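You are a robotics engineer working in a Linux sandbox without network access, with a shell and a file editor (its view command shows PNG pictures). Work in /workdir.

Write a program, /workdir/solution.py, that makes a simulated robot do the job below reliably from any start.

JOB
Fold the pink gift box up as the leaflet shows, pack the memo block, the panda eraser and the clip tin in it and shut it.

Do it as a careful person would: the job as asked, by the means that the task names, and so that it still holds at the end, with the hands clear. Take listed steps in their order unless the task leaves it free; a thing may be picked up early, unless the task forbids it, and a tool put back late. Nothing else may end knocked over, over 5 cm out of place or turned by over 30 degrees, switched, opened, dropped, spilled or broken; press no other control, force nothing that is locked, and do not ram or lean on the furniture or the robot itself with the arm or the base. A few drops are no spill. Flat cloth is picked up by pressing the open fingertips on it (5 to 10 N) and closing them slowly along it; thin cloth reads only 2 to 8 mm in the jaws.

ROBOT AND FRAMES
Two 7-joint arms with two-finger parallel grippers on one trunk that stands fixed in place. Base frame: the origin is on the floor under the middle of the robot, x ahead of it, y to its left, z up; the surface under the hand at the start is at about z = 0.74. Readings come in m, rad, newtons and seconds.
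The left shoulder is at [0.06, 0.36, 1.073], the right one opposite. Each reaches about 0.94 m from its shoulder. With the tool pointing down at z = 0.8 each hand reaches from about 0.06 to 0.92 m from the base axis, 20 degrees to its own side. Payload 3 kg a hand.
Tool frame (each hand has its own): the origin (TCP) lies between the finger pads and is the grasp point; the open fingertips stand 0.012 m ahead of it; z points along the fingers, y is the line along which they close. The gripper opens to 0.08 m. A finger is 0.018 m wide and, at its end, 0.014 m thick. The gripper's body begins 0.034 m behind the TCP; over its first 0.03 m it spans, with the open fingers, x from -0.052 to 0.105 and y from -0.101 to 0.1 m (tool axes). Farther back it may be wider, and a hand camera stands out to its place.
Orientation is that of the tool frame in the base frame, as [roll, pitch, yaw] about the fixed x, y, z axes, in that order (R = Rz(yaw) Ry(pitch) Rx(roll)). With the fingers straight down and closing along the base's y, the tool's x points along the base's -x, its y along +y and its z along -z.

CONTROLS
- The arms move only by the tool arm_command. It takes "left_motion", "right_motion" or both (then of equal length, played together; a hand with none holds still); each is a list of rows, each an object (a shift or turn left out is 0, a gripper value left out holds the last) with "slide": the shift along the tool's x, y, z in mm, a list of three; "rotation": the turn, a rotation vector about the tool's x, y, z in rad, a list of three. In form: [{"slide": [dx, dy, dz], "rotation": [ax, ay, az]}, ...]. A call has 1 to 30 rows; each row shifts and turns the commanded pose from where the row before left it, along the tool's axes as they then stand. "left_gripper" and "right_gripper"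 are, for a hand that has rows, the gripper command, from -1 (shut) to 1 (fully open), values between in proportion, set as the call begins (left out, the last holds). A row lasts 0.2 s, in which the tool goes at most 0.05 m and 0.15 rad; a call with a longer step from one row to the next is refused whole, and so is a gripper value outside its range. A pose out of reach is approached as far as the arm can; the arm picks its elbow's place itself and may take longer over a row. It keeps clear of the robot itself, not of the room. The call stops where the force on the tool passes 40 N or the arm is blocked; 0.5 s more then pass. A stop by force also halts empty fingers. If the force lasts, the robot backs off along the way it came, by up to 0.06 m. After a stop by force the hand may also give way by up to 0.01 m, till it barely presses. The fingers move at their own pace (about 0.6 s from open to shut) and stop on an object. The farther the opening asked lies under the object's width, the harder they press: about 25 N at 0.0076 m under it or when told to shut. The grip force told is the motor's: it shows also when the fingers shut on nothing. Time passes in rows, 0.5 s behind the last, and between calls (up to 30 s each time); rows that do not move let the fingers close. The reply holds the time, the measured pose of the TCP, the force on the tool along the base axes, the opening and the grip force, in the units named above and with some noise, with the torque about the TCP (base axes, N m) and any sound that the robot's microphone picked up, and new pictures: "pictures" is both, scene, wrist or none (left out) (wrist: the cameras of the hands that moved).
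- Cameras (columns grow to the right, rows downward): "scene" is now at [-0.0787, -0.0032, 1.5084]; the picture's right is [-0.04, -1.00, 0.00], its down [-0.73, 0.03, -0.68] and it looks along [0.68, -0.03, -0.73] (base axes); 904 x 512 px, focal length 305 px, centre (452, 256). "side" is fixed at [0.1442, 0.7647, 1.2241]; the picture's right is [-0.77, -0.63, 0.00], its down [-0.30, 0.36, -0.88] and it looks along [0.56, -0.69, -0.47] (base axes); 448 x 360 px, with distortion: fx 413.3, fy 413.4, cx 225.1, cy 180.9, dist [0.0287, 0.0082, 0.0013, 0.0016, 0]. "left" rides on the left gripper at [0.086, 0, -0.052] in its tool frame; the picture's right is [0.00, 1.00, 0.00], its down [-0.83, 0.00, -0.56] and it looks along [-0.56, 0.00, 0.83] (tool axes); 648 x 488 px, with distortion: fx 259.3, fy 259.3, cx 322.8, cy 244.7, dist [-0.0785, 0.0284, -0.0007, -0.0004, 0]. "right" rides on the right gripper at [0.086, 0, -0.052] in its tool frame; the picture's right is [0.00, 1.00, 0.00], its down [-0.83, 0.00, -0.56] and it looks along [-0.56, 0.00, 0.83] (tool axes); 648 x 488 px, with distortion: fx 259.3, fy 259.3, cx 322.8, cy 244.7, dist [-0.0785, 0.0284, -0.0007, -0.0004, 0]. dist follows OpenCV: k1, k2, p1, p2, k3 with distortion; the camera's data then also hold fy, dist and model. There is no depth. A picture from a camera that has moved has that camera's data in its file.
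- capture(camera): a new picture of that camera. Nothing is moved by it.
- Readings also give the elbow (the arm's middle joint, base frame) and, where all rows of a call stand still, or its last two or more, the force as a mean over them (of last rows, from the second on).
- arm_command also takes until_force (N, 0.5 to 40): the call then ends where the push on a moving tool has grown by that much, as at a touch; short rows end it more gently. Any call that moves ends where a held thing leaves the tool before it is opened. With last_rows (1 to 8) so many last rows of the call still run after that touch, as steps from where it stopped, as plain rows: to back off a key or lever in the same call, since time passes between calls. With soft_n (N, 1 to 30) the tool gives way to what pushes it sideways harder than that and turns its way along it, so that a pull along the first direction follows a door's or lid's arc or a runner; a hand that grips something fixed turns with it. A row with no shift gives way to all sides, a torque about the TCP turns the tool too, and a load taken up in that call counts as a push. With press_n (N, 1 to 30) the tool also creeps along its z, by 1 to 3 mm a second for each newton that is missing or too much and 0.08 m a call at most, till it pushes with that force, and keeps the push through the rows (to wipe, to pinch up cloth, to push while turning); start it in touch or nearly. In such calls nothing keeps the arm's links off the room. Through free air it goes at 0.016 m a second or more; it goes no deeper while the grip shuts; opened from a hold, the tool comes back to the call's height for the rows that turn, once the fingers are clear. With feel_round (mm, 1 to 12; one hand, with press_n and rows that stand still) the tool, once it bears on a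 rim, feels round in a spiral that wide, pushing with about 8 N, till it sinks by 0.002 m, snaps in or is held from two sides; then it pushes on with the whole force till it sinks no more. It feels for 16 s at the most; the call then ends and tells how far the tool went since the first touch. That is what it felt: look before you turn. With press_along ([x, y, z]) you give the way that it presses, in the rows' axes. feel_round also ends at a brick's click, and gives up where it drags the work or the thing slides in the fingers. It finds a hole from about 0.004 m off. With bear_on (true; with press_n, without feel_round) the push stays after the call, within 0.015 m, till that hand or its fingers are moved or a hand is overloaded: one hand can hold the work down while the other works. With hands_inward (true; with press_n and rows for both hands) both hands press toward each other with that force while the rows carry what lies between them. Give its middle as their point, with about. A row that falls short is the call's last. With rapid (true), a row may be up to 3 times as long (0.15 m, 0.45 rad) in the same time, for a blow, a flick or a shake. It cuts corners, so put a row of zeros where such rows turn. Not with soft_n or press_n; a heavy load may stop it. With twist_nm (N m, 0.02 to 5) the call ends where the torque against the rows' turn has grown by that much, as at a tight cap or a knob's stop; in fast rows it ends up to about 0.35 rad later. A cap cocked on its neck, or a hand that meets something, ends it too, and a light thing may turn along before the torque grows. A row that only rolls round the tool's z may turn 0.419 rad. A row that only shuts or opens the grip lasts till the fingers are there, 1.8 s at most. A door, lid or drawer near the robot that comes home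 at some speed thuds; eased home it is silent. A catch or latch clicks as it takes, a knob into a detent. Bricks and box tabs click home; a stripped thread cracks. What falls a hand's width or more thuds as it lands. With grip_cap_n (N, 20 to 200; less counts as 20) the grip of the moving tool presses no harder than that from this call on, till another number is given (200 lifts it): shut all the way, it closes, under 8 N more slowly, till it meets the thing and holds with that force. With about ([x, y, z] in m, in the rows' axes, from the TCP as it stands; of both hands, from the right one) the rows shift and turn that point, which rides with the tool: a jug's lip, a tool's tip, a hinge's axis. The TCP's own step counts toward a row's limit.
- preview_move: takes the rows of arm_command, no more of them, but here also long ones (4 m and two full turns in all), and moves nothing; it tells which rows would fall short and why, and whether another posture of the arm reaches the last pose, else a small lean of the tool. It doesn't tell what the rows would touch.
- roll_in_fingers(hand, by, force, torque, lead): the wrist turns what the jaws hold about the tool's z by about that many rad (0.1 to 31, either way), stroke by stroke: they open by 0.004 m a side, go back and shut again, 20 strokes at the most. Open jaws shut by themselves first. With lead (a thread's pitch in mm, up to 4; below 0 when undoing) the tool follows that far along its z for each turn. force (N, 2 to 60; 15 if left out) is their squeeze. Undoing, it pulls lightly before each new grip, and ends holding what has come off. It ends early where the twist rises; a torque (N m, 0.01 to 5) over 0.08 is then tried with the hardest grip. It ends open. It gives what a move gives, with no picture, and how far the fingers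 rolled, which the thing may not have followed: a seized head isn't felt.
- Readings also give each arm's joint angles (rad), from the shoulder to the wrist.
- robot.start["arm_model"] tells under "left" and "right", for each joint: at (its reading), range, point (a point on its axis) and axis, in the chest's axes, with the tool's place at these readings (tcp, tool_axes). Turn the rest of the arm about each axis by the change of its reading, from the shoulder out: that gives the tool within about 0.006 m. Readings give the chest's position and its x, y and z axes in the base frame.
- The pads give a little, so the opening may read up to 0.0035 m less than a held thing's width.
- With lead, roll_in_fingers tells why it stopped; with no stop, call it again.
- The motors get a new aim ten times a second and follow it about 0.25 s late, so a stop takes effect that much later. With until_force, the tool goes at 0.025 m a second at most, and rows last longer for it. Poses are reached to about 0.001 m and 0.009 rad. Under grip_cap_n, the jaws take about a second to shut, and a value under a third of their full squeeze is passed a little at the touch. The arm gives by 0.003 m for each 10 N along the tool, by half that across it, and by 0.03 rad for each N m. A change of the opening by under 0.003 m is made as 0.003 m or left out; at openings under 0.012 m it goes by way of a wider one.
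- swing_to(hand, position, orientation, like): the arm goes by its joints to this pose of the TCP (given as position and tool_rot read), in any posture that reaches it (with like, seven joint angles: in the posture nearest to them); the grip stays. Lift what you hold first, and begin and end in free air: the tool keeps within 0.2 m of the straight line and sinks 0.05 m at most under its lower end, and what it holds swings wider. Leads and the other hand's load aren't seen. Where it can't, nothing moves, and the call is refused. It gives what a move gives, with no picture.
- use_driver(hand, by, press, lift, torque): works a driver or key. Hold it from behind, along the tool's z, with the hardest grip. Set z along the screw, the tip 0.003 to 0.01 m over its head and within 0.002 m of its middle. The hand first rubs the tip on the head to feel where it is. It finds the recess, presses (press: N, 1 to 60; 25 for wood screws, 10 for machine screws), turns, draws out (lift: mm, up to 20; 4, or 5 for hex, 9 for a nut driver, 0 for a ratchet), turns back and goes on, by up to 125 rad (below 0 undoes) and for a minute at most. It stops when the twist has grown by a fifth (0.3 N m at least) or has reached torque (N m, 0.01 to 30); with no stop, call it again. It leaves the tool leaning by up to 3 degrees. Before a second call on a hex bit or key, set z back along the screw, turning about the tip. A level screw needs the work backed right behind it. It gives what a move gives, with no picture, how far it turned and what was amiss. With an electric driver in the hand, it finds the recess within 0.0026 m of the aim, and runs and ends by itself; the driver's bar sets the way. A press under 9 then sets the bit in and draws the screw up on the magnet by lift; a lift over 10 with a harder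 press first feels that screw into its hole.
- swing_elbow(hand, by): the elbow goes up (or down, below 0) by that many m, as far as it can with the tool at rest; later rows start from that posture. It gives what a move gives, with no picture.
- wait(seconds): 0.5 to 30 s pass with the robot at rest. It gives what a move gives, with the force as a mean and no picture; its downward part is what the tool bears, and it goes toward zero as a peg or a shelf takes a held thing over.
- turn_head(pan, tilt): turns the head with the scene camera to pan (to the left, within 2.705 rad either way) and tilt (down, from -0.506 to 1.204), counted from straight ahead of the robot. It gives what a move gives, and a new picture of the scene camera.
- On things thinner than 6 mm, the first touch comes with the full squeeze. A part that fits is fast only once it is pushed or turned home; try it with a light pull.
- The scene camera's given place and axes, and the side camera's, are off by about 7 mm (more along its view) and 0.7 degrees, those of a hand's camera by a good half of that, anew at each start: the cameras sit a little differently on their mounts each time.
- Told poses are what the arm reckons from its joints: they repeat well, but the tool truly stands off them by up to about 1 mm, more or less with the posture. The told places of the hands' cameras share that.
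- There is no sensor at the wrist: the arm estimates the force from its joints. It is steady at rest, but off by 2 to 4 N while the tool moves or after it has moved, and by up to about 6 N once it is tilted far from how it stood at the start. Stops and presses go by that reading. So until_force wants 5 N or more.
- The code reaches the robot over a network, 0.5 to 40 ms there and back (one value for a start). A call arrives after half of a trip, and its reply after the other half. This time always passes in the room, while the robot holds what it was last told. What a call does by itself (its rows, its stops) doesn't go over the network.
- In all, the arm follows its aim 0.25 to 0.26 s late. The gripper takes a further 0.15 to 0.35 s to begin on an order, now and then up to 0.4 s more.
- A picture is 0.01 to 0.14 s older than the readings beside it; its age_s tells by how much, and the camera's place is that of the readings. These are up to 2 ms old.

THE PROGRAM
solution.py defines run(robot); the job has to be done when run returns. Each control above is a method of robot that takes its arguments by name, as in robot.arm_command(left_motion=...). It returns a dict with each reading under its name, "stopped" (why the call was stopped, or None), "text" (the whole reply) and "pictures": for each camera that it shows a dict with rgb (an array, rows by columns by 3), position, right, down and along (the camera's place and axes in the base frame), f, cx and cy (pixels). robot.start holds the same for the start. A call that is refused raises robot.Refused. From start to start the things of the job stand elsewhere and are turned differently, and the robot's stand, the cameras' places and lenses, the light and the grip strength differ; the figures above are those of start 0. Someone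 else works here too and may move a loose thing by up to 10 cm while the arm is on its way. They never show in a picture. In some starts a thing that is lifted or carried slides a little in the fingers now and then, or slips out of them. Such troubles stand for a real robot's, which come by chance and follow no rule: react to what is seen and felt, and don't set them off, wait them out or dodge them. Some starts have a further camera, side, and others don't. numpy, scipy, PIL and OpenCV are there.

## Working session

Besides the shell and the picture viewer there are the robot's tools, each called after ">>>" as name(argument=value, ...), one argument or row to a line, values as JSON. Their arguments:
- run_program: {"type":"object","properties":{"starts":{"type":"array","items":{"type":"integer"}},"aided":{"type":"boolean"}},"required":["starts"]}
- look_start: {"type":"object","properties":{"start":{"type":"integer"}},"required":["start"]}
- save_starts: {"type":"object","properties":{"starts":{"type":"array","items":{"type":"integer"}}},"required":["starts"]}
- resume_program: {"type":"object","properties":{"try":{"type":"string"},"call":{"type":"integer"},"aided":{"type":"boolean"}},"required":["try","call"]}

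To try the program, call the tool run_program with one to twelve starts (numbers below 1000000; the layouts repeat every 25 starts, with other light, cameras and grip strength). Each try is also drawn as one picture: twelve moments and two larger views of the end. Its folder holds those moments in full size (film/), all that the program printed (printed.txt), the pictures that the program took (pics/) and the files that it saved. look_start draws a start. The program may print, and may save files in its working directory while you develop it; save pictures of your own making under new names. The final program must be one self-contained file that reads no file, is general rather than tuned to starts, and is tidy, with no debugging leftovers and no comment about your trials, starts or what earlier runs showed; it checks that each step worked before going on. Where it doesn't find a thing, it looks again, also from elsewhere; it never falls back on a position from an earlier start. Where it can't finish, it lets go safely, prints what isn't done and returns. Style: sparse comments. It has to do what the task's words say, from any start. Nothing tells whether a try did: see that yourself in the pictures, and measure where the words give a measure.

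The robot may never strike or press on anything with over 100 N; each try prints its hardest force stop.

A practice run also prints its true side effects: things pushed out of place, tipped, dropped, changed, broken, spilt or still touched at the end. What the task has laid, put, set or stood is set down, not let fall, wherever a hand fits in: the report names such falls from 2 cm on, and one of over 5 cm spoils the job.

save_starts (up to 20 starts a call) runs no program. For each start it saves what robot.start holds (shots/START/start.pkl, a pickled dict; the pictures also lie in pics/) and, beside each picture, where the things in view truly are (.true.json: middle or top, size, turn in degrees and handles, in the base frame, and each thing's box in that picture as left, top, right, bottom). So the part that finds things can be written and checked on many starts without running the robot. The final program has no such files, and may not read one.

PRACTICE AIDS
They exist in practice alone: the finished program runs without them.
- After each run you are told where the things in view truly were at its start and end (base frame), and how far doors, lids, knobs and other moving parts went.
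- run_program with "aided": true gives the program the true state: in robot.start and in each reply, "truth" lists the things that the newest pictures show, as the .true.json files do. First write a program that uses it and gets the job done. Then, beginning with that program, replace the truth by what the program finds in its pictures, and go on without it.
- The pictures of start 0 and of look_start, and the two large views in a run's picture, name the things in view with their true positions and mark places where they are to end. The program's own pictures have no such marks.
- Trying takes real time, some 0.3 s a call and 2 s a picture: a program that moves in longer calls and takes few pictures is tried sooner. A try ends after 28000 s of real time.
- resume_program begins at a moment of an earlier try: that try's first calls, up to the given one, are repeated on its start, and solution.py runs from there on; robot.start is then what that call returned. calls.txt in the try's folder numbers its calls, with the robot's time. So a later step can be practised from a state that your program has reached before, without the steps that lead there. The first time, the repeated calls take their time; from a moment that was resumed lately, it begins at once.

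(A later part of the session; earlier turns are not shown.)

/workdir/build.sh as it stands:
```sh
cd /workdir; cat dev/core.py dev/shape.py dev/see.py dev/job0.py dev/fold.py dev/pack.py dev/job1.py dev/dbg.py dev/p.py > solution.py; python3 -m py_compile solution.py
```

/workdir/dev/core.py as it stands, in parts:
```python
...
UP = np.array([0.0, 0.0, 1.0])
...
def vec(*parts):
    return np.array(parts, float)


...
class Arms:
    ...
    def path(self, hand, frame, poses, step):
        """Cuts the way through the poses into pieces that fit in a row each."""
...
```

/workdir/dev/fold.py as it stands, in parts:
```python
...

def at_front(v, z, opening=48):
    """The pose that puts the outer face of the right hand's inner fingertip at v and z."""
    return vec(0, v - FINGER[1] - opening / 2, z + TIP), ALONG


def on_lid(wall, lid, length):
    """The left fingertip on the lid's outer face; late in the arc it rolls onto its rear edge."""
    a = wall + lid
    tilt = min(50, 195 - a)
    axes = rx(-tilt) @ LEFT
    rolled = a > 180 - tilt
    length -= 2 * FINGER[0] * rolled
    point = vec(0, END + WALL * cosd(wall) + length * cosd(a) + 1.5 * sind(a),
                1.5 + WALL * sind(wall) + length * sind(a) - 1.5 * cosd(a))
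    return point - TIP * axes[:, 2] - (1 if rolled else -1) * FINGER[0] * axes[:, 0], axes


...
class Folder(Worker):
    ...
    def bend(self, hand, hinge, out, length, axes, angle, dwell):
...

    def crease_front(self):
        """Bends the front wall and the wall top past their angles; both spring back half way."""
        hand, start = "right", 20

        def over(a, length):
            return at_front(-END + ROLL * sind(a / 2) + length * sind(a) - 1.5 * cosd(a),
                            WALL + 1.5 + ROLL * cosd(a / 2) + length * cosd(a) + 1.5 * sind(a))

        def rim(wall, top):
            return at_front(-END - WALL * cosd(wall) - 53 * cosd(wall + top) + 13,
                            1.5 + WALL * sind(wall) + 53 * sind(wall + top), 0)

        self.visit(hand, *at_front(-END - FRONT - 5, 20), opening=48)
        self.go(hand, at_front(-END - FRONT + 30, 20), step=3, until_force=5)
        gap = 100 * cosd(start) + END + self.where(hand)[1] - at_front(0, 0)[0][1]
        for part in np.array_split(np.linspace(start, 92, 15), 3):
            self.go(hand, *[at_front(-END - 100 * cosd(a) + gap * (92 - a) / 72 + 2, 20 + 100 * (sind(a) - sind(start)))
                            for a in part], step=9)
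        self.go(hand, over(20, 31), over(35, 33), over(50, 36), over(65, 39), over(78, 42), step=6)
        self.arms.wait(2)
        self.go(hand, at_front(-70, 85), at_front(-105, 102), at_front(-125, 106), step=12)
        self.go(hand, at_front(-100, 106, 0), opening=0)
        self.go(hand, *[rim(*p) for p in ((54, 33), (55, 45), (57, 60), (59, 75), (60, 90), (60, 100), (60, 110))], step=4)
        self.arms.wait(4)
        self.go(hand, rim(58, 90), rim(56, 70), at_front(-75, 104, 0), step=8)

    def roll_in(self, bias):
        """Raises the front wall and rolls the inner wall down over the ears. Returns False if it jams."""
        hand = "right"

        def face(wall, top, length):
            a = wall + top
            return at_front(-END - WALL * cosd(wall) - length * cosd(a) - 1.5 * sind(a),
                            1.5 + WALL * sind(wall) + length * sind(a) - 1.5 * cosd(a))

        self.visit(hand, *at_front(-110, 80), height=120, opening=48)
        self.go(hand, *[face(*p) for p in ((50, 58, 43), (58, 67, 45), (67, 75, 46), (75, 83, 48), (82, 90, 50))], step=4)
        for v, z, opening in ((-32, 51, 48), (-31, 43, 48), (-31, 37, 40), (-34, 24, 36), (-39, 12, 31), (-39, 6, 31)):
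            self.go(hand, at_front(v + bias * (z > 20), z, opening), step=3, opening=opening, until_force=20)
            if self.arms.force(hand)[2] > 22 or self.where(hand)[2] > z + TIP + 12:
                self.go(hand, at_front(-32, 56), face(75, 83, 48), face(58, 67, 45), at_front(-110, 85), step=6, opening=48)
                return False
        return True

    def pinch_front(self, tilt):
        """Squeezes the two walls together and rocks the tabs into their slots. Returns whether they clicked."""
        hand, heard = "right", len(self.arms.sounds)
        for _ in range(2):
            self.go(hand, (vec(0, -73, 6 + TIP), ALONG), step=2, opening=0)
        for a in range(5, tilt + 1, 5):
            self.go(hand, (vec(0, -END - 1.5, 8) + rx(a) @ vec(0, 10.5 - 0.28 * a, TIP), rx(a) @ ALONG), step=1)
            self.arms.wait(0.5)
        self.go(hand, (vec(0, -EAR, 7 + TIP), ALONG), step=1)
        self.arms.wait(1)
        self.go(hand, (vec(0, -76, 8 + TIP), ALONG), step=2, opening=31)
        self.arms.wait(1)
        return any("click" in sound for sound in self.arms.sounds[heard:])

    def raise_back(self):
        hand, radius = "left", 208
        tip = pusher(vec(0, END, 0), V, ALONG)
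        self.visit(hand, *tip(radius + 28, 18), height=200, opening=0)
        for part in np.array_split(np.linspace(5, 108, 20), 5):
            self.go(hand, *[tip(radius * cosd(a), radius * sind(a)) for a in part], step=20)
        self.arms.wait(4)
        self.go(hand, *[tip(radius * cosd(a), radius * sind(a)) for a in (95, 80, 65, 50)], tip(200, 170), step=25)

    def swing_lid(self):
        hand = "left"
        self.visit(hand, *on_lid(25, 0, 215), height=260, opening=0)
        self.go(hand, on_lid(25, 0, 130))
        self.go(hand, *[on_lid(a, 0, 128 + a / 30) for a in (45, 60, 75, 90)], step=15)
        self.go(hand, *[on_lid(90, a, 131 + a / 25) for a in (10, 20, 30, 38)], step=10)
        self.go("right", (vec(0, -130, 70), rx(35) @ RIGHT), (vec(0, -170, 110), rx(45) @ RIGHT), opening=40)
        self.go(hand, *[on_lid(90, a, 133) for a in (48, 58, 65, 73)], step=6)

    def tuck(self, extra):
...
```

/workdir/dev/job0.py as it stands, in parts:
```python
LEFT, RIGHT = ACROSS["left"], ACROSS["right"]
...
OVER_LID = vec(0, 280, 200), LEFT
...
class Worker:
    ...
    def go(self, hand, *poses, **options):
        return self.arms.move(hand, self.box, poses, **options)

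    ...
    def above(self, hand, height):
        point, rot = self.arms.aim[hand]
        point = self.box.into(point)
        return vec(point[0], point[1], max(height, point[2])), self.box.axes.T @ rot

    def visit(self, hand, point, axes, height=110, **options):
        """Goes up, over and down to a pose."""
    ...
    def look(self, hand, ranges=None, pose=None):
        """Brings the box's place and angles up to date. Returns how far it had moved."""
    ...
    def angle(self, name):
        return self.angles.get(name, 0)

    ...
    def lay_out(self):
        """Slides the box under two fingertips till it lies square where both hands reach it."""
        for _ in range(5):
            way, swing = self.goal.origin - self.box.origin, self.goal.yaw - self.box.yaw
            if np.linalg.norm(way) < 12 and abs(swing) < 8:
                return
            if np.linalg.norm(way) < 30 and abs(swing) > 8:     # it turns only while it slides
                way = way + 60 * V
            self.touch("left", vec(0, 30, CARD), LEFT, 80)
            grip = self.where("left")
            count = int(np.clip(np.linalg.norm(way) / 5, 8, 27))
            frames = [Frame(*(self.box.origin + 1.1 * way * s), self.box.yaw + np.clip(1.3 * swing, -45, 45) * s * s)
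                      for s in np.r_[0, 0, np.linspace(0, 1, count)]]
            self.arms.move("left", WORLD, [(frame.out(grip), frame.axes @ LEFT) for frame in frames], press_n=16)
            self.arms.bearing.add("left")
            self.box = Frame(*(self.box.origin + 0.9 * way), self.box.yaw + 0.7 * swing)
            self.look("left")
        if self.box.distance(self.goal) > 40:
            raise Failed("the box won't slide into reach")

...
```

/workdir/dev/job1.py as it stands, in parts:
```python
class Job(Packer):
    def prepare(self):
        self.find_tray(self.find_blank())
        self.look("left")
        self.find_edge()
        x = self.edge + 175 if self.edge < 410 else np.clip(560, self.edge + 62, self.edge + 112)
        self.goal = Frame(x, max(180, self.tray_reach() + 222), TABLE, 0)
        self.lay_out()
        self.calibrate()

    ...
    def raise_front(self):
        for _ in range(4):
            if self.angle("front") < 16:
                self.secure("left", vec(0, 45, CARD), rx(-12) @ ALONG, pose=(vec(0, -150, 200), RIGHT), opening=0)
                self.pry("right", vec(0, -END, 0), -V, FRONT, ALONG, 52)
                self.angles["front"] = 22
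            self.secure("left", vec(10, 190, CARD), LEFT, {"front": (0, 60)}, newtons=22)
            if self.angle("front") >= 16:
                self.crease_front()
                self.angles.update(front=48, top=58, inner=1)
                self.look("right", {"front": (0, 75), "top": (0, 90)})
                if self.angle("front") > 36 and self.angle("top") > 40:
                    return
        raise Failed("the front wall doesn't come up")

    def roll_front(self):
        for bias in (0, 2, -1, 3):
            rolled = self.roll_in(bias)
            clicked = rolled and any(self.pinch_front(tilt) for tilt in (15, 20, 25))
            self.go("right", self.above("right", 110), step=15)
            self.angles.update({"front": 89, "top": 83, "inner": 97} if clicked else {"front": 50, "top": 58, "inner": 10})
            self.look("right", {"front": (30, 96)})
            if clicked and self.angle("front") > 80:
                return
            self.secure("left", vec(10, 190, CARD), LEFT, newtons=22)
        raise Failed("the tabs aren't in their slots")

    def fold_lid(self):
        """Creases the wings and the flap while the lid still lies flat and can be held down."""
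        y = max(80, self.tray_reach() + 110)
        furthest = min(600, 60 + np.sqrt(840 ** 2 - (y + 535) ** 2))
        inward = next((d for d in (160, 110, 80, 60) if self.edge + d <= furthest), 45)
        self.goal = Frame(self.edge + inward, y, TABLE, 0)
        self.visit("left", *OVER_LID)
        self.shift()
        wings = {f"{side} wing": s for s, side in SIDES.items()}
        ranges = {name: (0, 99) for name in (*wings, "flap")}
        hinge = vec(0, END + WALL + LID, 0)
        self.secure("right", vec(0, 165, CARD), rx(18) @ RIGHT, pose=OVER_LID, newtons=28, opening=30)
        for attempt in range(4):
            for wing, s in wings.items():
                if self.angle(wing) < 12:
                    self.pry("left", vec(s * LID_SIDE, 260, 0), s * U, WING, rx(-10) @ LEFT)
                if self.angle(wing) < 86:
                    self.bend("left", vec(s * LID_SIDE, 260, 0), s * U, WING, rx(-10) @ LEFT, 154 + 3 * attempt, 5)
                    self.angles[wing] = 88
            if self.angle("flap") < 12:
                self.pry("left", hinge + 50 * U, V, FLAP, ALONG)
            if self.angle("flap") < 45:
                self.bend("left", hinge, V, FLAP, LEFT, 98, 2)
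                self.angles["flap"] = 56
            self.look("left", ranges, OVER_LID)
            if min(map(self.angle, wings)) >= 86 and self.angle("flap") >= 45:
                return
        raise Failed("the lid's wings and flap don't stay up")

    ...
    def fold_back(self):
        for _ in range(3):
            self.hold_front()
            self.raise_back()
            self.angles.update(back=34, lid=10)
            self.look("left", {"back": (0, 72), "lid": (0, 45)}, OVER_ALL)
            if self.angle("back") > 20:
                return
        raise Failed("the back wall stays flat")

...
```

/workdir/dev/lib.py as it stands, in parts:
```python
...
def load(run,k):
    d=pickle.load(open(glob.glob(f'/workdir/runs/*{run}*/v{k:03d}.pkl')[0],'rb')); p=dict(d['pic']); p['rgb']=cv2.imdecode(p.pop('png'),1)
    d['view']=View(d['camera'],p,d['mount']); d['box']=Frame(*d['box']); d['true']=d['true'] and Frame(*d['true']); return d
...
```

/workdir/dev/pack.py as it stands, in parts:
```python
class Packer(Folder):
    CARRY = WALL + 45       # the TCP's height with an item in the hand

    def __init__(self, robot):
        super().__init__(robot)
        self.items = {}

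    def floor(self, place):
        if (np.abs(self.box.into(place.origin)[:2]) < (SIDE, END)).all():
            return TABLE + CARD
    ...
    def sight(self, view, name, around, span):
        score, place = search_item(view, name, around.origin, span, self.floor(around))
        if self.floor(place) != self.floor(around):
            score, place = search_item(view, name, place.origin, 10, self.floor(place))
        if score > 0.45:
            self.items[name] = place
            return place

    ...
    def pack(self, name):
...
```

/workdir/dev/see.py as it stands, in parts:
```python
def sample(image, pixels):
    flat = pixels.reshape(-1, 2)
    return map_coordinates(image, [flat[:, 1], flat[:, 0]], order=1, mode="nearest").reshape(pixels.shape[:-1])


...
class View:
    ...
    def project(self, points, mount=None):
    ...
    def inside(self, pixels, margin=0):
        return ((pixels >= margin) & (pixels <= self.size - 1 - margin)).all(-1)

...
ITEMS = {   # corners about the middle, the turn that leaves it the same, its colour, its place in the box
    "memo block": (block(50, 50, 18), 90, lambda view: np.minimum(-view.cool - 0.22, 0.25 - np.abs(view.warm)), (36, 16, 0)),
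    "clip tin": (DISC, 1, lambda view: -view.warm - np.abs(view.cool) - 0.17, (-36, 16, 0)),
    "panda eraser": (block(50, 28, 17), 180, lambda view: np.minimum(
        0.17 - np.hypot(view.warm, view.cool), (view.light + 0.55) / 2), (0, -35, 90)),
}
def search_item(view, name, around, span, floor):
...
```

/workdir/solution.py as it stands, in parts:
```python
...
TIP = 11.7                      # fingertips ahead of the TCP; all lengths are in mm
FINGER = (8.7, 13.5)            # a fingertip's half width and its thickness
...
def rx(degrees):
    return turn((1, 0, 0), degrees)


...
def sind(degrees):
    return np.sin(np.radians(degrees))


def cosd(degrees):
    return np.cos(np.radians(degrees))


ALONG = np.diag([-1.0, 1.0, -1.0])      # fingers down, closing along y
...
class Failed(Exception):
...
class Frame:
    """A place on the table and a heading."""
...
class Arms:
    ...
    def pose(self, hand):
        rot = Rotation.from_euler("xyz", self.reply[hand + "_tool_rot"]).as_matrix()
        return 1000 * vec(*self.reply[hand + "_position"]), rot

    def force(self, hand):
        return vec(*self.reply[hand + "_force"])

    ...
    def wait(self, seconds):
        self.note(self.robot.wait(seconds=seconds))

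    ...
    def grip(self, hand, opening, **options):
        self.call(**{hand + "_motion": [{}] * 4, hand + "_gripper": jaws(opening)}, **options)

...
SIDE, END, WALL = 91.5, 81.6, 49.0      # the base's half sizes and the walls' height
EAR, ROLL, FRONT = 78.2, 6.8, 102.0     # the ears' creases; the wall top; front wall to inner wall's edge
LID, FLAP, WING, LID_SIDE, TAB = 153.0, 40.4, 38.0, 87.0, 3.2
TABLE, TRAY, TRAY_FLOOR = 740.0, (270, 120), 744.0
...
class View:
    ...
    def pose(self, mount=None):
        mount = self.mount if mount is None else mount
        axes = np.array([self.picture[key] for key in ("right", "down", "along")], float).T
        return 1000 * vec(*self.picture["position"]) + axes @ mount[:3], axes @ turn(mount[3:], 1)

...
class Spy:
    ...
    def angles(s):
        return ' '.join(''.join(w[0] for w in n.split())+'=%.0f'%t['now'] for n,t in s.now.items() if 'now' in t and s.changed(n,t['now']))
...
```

```bash
cd /workdir; sed -n '/STAGE shut/,$p' runs/042_start12/log.txt | cut -c1-190; grep -h ITEM runs/042_start12/log.txt | cut -c1-120 | grep -v "None None" | head -30
```

```text
STAGE shut () call 349 t=679
350 r [ -0.6 -78.2  39.4]   F [0 0 1] w30 |o1 [-1  0  1] -0   
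351 r [ -0.6 -78.4  39.4]   F [0 0 1] w9/31N |o1 [-2  0  2] -0  wt=82 iw=99 
352 r [ -1.1 -78.4  39.6]   F [0 0 0] w9/31N |o1 [-2  0  2] 0   
353 r [ -0.9 -78.5  39.6]   F [ 0 -1  0] w30 |o1 [-2  0  1] 0  iw=97 
354 r [ -1.  -78.6 109.7]   F [0 0 0] w30 |o1 [-2  0  1] 0   
355 r [  -0.4 -120.3  199.4]   F [0 0 1] w80 |o1 [-2  0  1] 0   
356 wait  
357 capture right 
FIT v38 right good 100 0.96 at [600.4 164.4] 0.5 doubt [0.4 0.2 0.2] err [ 0.8 -0. ] 0.2 
358 r [ -1.1 -86.   72. ]   F [ 0 -1  1] w60 |o1 [0 0 1] -1   
359 r [ -0.5 -86.2  64.4] e[-0.5 -0.2  5.7]  F [-1 -1  4] w60 |o2 [0 0 1] -1   TOUCH
360 r [ -0.1 -85.9  64. ]   F [-4 -2 19] w60 |o2 [0 0 1] -1   
361 l [ -0.4 240.5 301.1]   F [ 1 -1  0] w80 |o19 [0 0 1] -1   
362 wait  
363 capture left 
FIT v39 left good 200 0.83 at [601.8 164. ] 0.5 doubt [0.5 0.8 0.1] err [ 1.4 -0.4] 0.2 
364 l [ -0.  336.  113.2]   F [-1  0  1] w0/24N |o19 [-2  0  1] -1   
365 l [ -0.9 258.3  78.1]   F [1 1 0] w0/25N |o20 [-2  0  1] -1   
366 l [ -0.7  97.6 184.1] e[-0.7 -0.1  1.7]  F [1 2 0] w0/24N |o19 [-2  1  1] -1  l=21 
367 l [ -0.   15.6 158.4] e[-0.  -0.2  1.7]  F [0 2 1] w0/24N |o19 [-2  1  2] -1  l=37 
368 r [ -2.  -85.7  81.8] e[-0.5 -0.2 17.8]  F [-1  1  1] w60 |o2 [-2 -1  1] -1   
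369 r [  -0.6 -169.8  110.7]   F [1 0 2] w40 |o1 [-2 -4  1] -1  l=36 bw=91 
370 l [  0.4 -30.3 101.8] e[ 0.4 -0.6  1.5]  F [-1  1  2] w0/24N |o2 [-2 -9  1] -1  l=70 llw=88 
371 r [   0.4 -190.3  170.1]   F [-2 -1 -1] w80 |o2 [-2 11  1] -1   
372 wait  
373 capture right 
FIT v40 right good 111 0.93 at [599.7 154.6] 0.7 doubt [0.4 0.3 0.3] err [ 0.1 -0. ] 0.5 lid=70(70.3)
374 r [  0.7 -54.  135.9]   F [-1 -1 -1] w40 |o2 [0 0 1] -1   
375 r [ -0.7 -53.6 108.4]   F [-2  1  3] w40 |o2 [0 0 1] -1  l=72 
376 l [  2.2 -20.8 151.7] e[ 0.1 -0.4  1.7]  F [ 0  0 -1] w0/24N |o3 [0 0 1] -1   
377 l [ 0.3 59.3 85. ] e[ 0.3 -0.8  1.8]  F [0 2 0] w80 |o3 [ 0 -9  1] -1   
378 l [ 0.2 54.7 68.9]   F [0 0 1] w80 |o4 [ 0 -9  1] -1   
379 r [ -0.4 -99.5 108.7]   F [ 0 -2  2] w40 |o1 [ 0 -9  1] -1  lf=57 l=67 
380 r [ -0.3 -95.1  83.5]   F [-2 -1  3] w40 |o1 [-1 -5  1] 0  lf=64 l=78 bw=86 rbe=91 lbe=91 
381 r [  1.  -78.2  76.2] e[ 1.  -1.7 -0.8]  F [ 0 -4  2] w40 |o3 [-2 -1  1] 0  lf=105 l=74 bw=85 rbe=89 lbe=89 
382 r [  1.  -78.   74.2]   F [ 0 -3  2] w40 |o3 [-2 -1  2] 0   
383 l [ 0.3 54.5 68.7] e[0.3 0.9 1.8]  F [0 4 1] w80 |o4 [-1 -1  1] 0  lf=107 l=77 
384 r [  0.8 -78.4  71.8]   F [ 0 -4  2] w40 |o4 [-1 -1  1] 0   
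385 l [ 0.8 53.3 67.2] e[0.8 1.1 1.6]  F [0 5 3] w80 |o5 [-1  0  1] 0  l=79 bw=86 
386 r [  0.7 -79.4  70.4]   F [ 0 -4  2] w40 |o6 [-1  0  1] 0  lf=106 
387 l [ 0.6 52.5 66.2] e[0.6 1.7 2. ]  F [0 5 3] w80 |o5 [-1  0  1] 0  lf=107 l=82 
388 r [  -1.  -168.9  109.9]   F [ 1 -1  2] w40 |o2 [-1 -2  1] 0  lf=92 
389 l [ 0.4 45.3 57.8] e[ 0.4 -0.4  1.7]  F [0 0 2] w80 |o2 [-1 -3  1] 0  l=94 bw=88 lf=86 
390 wait  
391 l [ -0.   51.2 159.6] e[-0.   0.6  1.6]  F [ 0 -1 -2] w80 |o2 [-1 -3  1] 0   
392 l [ -0.1 241.4 301.4]   F [ 0 -1 -1] w80 |o2 [-1 -3  1] 0   
393 wait  
394 r [  -0.2 -188.7  169.5]   F [0 0 0] w80 |o1 [-1 -3  1] 0   
395 wait  
396 capture right 
FIT v41 right good 152 0.96 at [599.4 161.1] 1.0 doubt [0.2 0.3 0.2] err [ 0.7 -0. ] 0.3 lid=88(94.2)
DONE shut edge 502.0 goal [602.  163.9] tray 23.898868773533877
all done
ITEM v29 clip tin [719.5 -57.5] true [718. -57.] z753 tilt 0 dyaw -35
ITEM v29 panda eraser [ 812.5 -198. ] true [ 810. -197.] z752 tilt 0 dyaw 0
ITEM v29 memo block [ 768.5 -131.5] true [ 766. -130.] z753 tilt 0 dyaw 1
ITEM v30 memo block [ 766.5 -131.5] true [ 766. -130.] z753 tilt 0 dyaw 0
ITEM v31 clip tin [721.7 -57.9] true [718. -57.] z753 tilt 0 dyaw -30
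ITEM v31 panda eraser None true [ 810. -197.] z752 tilt 0 None
ITEM v31 memo block [606.2 153.1] true [604. 153.] z752 tilt 0 dyaw 0
ITEM v32 memo block [ 691.2 -236.9] true [604. 153.] z752 tilt 0 dyaw 22
ITEM v32 panda eraser [ 812.7 -197.4] true [ 810. -197.] z752 tilt 0 dyaw 3
ITEM v32 clip tin [719.7 -57.4] true [718. -57.] z753 tilt 0 dyaw -35
ITEM v33 clip tin [719.2 -56.9] true [718. -57.] z753 tilt 0 dyaw -32
ITEM v34 memo block [606.7 153.6] true [604. 153.] z752 tilt 0 dyaw 0
ITEM v34 panda eraser None true [ 810. -197.] z752 tilt 0 None
ITEM v34 clip tin [531.7 153.1] true [530. 153.] z752 tilt 0 dyaw 9
ITEM v35 memo block None true [604. 153.] z752 tilt 0 None
ITEM v35 clip tin None true [530. 153.] z752 tilt 0 None
ITEM v35 panda eraser [ 811.7 -197.9] true [ 810. -197.] z752 tilt 0 dyaw 0
ITEM v36 panda eraser [ 809.7 -195.9] true [ 810. -197.] z752 tilt 0 dyaw 1
ITEM v37 memo block [606.7 154.1] true [604. 153.] z752 tilt 0 dyaw 0
ITEM v37 clip tin [531.7 153.6] true [530. 153.] z752 tilt 0 dyaw 16
ITEM v37 panda eraser [569.2 100.6] true [567. 100.] z751 tilt 0 dyaw 0
```

View /workdir/runs/042_start12/film.png

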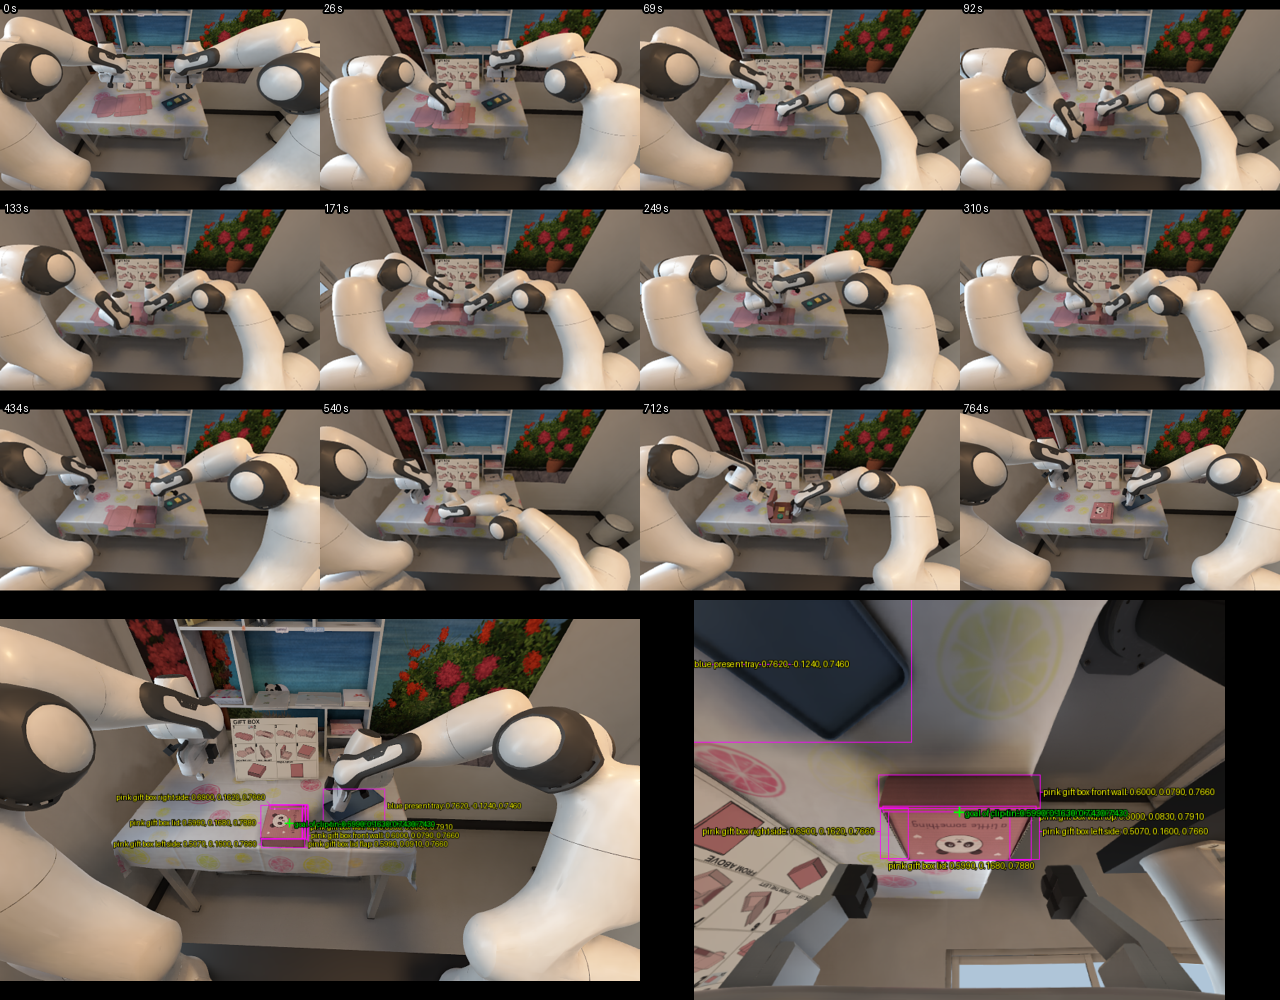

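```bash
cd /workdir; cat dev/lib.py dev/v.py; cat > dev/t8.py <<'E'
import sys,glob; sys.path.insert(0,'dev')
from lib import *
for run in ('042_start12','042_start0'):
  for f in sorted(glob.glob(f'runs/{run}/v*.pkl')):
    k=int(f[-7:-4]); d=pickle.load(open(f,'rb'))
    if d['stage']!='pack': continue
    v=load(run,k); v=v[0] if isinstance(v,tuple) else v
    out=[]
    for n in ITEMS:
        t=d['truth'].get(n)
        if not t: continue
        c=1000*vec(*t['centre'])+UP*9
        px=v.project(c+np.array([(x,y,0) for x in range(-12,13,3) for y in range(-12,13,3)],float))
        if not v.inside(px).all(): continue
        out.append('%s w%.2f c%.2f l%.2f'%(n[:4],*[np.median(sample(i,px)) for i in (v.warm,v.cool,v.light)]))
    print(run,k,*out,sep=' | ')
E
python3 dev/t8.py; python3 dev/v.py 3 0.66 042_start12:31 042_start12:32 042_start12:37
```

```text
import pickle,json,glob,time
for f in ('core','shape','see'): exec(open(f'/workdir/dev/{f}.py').read())
np.set_printoptions(precision=2,suppress=True,linewidth=200)
def shot(n):
    s=pickle.load(open(f'/workdir/shots/{n}/start.pkl','rb')); T={}
    for f in glob.glob(f'/workdir/shots/{n}/pics/*.true.json'): T.update({t['name']:t for t in json.load(open(f))['things']})
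    return s,T
def draw(view,fit,k=0,sc=1):
    im=cv2.resize(view.picture['rgb'][...,::-1].copy(),None,fx=sc,fy=sc,interpolation=cv2.INTER_CUBIC)
    v=view.moved(fit.mounts)
    for g in v.project(placed(fit.box,folded(fit.angles),EDGE_NAMES,EDGE_POINTS+1.5*UP)): cv2.circle(im,tuple(np.round((g+.5)*sc-.5).astype(int).tolist()),1,(255,0,0),-1)
    o=sum(len(p[0]) for p in fit.pairs[:k])
    for g,e in zip(fit.pairs[k][3],fit.miss[o:]): cv2.circle(im,tuple(np.round((g+.5)*sc-.5).astype(int).tolist()),2,(0,255,0) if abs(e)<1.5 else (0,0,255),-1)
    return cv2.rotate(im,cv2.ROTATE_180)
def load(run,k):
    d=pickle.load(open(glob.glob(f'/workdir/runs/*{run}*/v{k:03d}.pkl')[0],'rb')); p=dict(d['pic']); p['rgb']=cv2.imdecode(p.pop('png'),1)
    d['view']=View(d['camera'],p,d['mount']); d['box']=Frame(*d['box']); d['true']=d['true'] and Frame(*d['true']); return d
def sheet(ims,cols):
    while len(ims)%cols: ims.append(ims[0]*0)
    cv2.imwrite('/workdir/pics/a.png',np.vstack([np.hstack(ims[i:i+cols]) for i in range(0,len(ims),cols)]))
import sys
exec(open('/workdir/dev/lib.py').read())
ims=[]; sc=float(sys.argv[2])
for a in sys.argv[3:]:
    run,k=a.split(':'); d=load(run,int(k)); v=d['view']
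    f=Fit([v],d['box'],d['angles'],{n:6 for n in PANELS if n in d['angles'] or PANELS[n][0] in d['angles']})
    im=draw(v,f,0,2)[-int(2*v.size[1]):]; im=cv2.resize(im,None,fx=sc/2,fy=sc/2,interpolation=cv2.INTER_AREA); cv2.putText(im,a+' %.2f'%f.share,(3,14),0,.5,(255,0,0),1); ims.append(im)
h=min(i.shape[0] for i in ims); sheet([i[:h] for i in ims],int(sys.argv[1]))Traceback (most recent call last):
  File "/workdir/dev/t8.py", line 13, in <module>
    px=v.project(c+np.array([(x,y,0) for x in range(-12,13,3) for y in range(-12,13,3)],float))
       ^^^^^^^^^
AttributeError: 'dict' object has no attribute 'project'
```

View /workdir/pics/a.png

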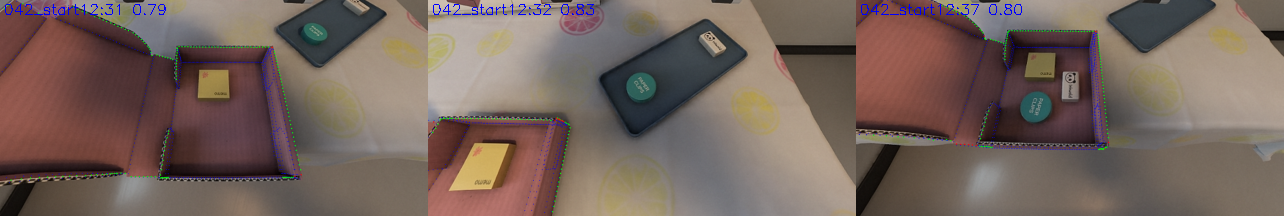

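```bash
cd /workdir; sed -i "s/v=load(run,k); v=v\[0\] if isinstance(v,tuple) else v/v=load(run,k)['view']/" dev/t8.py; cat >> dev/t8.py <<'E'
v=load('042_start12',32)['view']
px=v.project(vec(691,-237,749)+np.array([(x,y,0) for x in range(-12,13,3) for y in range(-12,13,3)],float))
print('lemon',[np.percentile(sample(i,px),(10,50,90)) for i in (v.warm,v.cool,v.light)], search_item(v,'memo block',(691,-237),30,740)[0])
E
python3 dev/t8.py
```

```text
042_start12 | 29 | memo w0.06 c-0.46 l-0.09 | clip w-0.69 c0.08 l-0.46 | pand w0.01 c-0.03 l-0.01
042_start12 | 30 | memo w0.05 c-0.43 l-0.27 | pand w0.02 c-0.03 l-0.08
042_start12 | 31 | memo w0.08 c-0.50 l0.01 | clip w-0.58 c-0.06 l-0.17 | pand w0.06 c-0.08 l0.02
042_start12 | 32 | memo w0.06 c-0.44 l0.15 | clip w-0.65 c0.04 l-0.40 | pand w0.02 c-0.04 l-0.02
042_start12 | 33 | clip w-0.81 c0.15 l-0.61 | pand w0.03 c-0.04 l0.09
042_start12 | 34 | memo w0.02 c-0.36 l-0.17 | clip w-0.66 c0.05 l-0.26
042_start12 | 35 | pand w-0.01 c-0.01 l-0.05
042_start12 | 36 | pand w-0.04 c0.05 l-0.27
042_start12 | 37 | memo w0.02 c-0.36 l-0.22 | clip w-0.70 c0.09 l-0.35 | pand w0.01 c0.04 l-0.09
042_start0 | 35 | memo w0.03 c-0.43 l-0.07 | clip w-0.57 c0.05 l-0.34 | pand w-0.04 c0.04 l-0.07
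042_start0 | 36 | memo w0.00 c-0.36 l-0.10 | pand w-0.02 c0.06 l0.02
042_start0 | 37 | memo w0.06 c-0.42 l-0.23 | clip w-0.53 c-0.04 l-0.16 | pand w0.00 c-0.03 l0.06
042_start0 | 38 | memo w0.11 c-0.54 l-0.02 | clip w-0.56 c0.04 l-0.27
042_start0 | 39 | clip w-0.68 c0.06 l-0.39
042_start0 | 40 | memo w0.04 c-0.40 l-0.26 | clip w-0.47 c0.01 l-0.39 | pand w0.02 c-0.05 l0.08
042_start0 | 41 | memo w0.05 c-0.40 l-0.30 | clip w-0.51 c0.04 l-0.39
042_start0 | 42 | memo w0.11 c-0.57 l-0.01 | pand w-0.05 c0.04 l-0.08
042_start0 | 43 | pand w-0.07 c0.06 l-0.06
042_start0 | 44 | memo w0.04 c-0.41 l-0.29 | clip w-0.51 c0.02 l-0.47 | pand w-0.01 c0.02 l-0.20
lemon [array([0.01, 0.02, 0.03]), array([-0.45, -0.35, -0.15]), array([-0.01,  0.01,  0.02])] 0.5159330368041992
```

```bash
cd /workdir; python3 - <<'E'
import re
def sub(f,a,b,n=1):
    s=open(f).read(); assert a in s,(f,a); open(f,'w').write(s.replace(a,b,n))
def cut(f,a,b,new):
    s=open(f).read(); i=s.index(a); j=s.index(b,i); open(f,'w').write(s[:i]+new+s[j:])
F='dev/fold.py'
cut(F,'def at_front(','def on_lid(','''def by_finger(corner, tilt, opening):
    """The pose, closing along v, that puts the inner corner of the fingertip toward the lid at a (v, z)."""
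    axes = rx(tilt) @ ALONG
    return vec(0, *corner) - opening / 2 * axes[:, 1] - TIP * axes[:, 2], axes


def on_inner(front, top, inner, tilt, opening):
    """One fingertip on the inner wall's outer face, with whichever of its corners comes first."""
    slope = front + top + inner
    leading = FINGER[1] * (slope + tilt < 180)
    corner = vec(-END, 1.5) + 1.5 * vec(-sind(slope), -cosd(slope)) - leading * vec(cosd(tilt), sind(tilt))
    for length, a in ((WALL, front), (ROLL, front + top), (21 + leading, slope)):
        corner += length * vec(-cosd(a), sind(a))
    return by_finger(corner, tilt, opening)


def by_flap(back, flap):
    """The pose that pinches the flap while the lid and the back wall lie in one plane."""
    point = vec(0, END, 1.5) + (WALL + LID) * vec(0, cosd(back), sind(back)) + 28 * vec(0, cosd(back + flap), sind(back + flap))
    return point, rx(back + flap - 90) @ ALONG


''')
cut(F,'    def crease_front(','    def pinch_front(','''    def roll_in(self, bias):
        """One finger tips the inner wall over and down while the other keeps the front wall upright.

        Returns False if it jams."""
        hand, wide = "right", 34
        front, top, inner = map(self.angle, ("front", "top", "inner"))
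        lean = max(top + inner, 70)
        states = [*np.linspace((front, top, inner, 25), (90, top, inner, 32), 6),
                  *np.linspace((90, top, inner, 32), (90, lean - inner, inner, 36), 7)[1:]]
        way_in = [on_inner(*state, wide) for state in states]
        outside = way_in[0][0] - 25 * V, way_in[0][1]

        def upright(tilt, z, opening):
            return by_finger((-END - 0.7 + bias + opening * cosd(tilt), z + opening * sind(tilt)), tilt, opening)

        self.visit(hand, *outside, height=130, opening=wide)
        self.go(hand, *[pose for pose, state in zip(way_in, states) if state[:3].sum() <= 161], step=4)
        for opening, poses in ((wide, ((36, 41), (30, 40), (24, 39))), (wide, ((16, 38), (8, 37), (0, 35))),
                               (wide, ((0, 24),)), (31, ((0, 12),)), (31, ((0, 6),))):
            self.go(hand, *[upright(*pose, opening) for pose in poses], step=2.5, opening=opening)
            if self.arms.force(hand)[2] > 16:
                self.go(hand, upright(24, 39, wide), upright(36, 43, wide), outside, step=6, opening=wide)
                return False
        return True

''')
cut(F,'    def raise_back(','    def swing_lid(','''    def raise_back(self):
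        """Swings the back wall up by the flap, and gives the flap its bend again on the way back."""
        hand = "left"
        point, axes = by_flap(0, 70)
        self.visit(hand, point + 20 * UP, axes, height=150, opening=40)
        self.go(hand, (point, axes), step=5)
        self.arms.grip(hand, 0)
        if self.arms.opening(hand) > 0.8:
            for part in np.array_split(np.linspace((0, 70), (92, 44), 25)[1:], 3):
                self.go(hand, *[by_flap(*state) for state in part], step=8, carrying=True)
            self.arms.wait(4)
            self.go(hand, *[by_flap(*state) for state in np.linspace((92, 44), (42, 98), 14)[1:]], step=8, carrying=True)
            self.arms.wait(2)
        self.arms.grip(hand, 40)
        point, axes = self.above(hand, 0)
        self.go(hand, (point - 45 * axes[:, 2], axes), step=8)

''')
J='dev/job1.py'
sub(J,"x = self.edge + 175 if self.edge < 410 else np.clip(560, self.edge + 62, self.edge + 112)","x = np.clip(560, self.edge + 62, self.edge + 100)      # the near panels jut over the edge")
cut(J,'            if self.angle("front") >= 16:','        raise Failed("the front wall','''            if self.angle("front") >= 16:
                self.bend("right", vec(0, -END, 0), -V, FRONT, ALONG, 92, 2)
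                self.angles.update(front=48, top=4, inner=1)
                self.look("right", {"front": (0, 75), "top": (0, 60)})
                if self.angle("front") > 38:
                    return
''')
sub(J,'''{"front": 50, "top": 58, "inner": 10})
            self.look("right", {"front": (30, 96)})''','''{"front": 50, "top": 50, "inner": 10})
            self.look("right", {"front": (30, 96), **({} if clicked else {"top": (0, 90), "inner": (0, 75)})})''')
cut(J,'        inward = next(','        self.visit("left", *OVER_LID)','''        self.goal = Frame(np.clip(furthest, self.edge + 45, self.edge + 100), y, TABLE, 0)
''')
sub(J,'''self.angles.update(back=34, lid=10)''','''self.angles.update(back=32, lid=4)''')
sub(J,'''if self.angle("back") > 20:''','''if self.angle("back") + self.angle("lid") / 2 > 25:''')
sub('dev/job0.py','''            self.box = Frame(*(self.box.origin + 0.9 * way), self.box.yaw + 0.7 * swing)
''','''            point, axes = self.arms.pose("left")
            turned = np.degrees(Rotation.from_matrix(axes @ (self.box.axes @ LEFT).T).as_rotvec()[2])
            self.box = Frame(*(self.box.origin + 0.85 * (point - self.box.out(grip)) * (1, 1, 0)), self.box.yaw + 0.55 * turned)
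''')
P='dev/pack.py'
sub(P,"CARRY = WALL + 45 ","CARRY = WALL + 36 ")
sub(P,"if score > 0.45:",'if score > (0.7 if name == "memo block" else 0.45):      # the cloth has yellow prints')
E
sh build.sh; python3 - <<'E'
exec(open('/workdir/solution.py').read().split('np.set_printoptions')[0])
np.set_printoptions(precision=1,suppress=True)
for s in [(48,4,1,25),(90,4,1,32),(90,40,1,34),(90,53,1,35),(90,56,1,35),(90,69,1,36)]:
    p,a=on_inner(*s,34); B=p+17*a[:,1]+TIP*a[:,2]; print(s,p,B[1:],(B-34*a[:,1])[1:])
print(by_finger((-END-.7+34*cosd(36),41+34*sind(36)),36,34)[0], by_flap(0,70)[0],by_flap(92,44)[0])
E
```

```text
(48, 4, 1, 25) [   0.  -173.1   67.6] [-152.8   64.2] [-183.6   49.8]
(90, 4, 1, 32) [   0.  -111.7   85.5] [-91.1  84.6] [-119.9   66.6]
(90, 40, 1, 34) [  0.  -87.6  75.4] [-66.9  75.2] [-95.1  56.2]
(90, 53, 1, 35) [  0.  -80.8  68.2] [-60.2  68.3] [-88.   48.8]
(90, 56, 1, 35) [  0.  -79.8  66.8] [-59.2  67. ] [-87.   47.5]
(90, 69, 1, 36) [  0.  -76.7  61. ] [-56.   61.5] [-83.5  41.5]
[  0.  -75.4  60.5] [  0.  293.2  27.8] [  0.   54.4 222.8]
```

```bash
cd /workdir; sed -i 's/for pose in poses\], step=2.5, opening=opening)/for pose in poses], step=2.5, opening=opening, until_force=18)/' dev/fold.py; sh build.sh
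```

```text
(no output)
```

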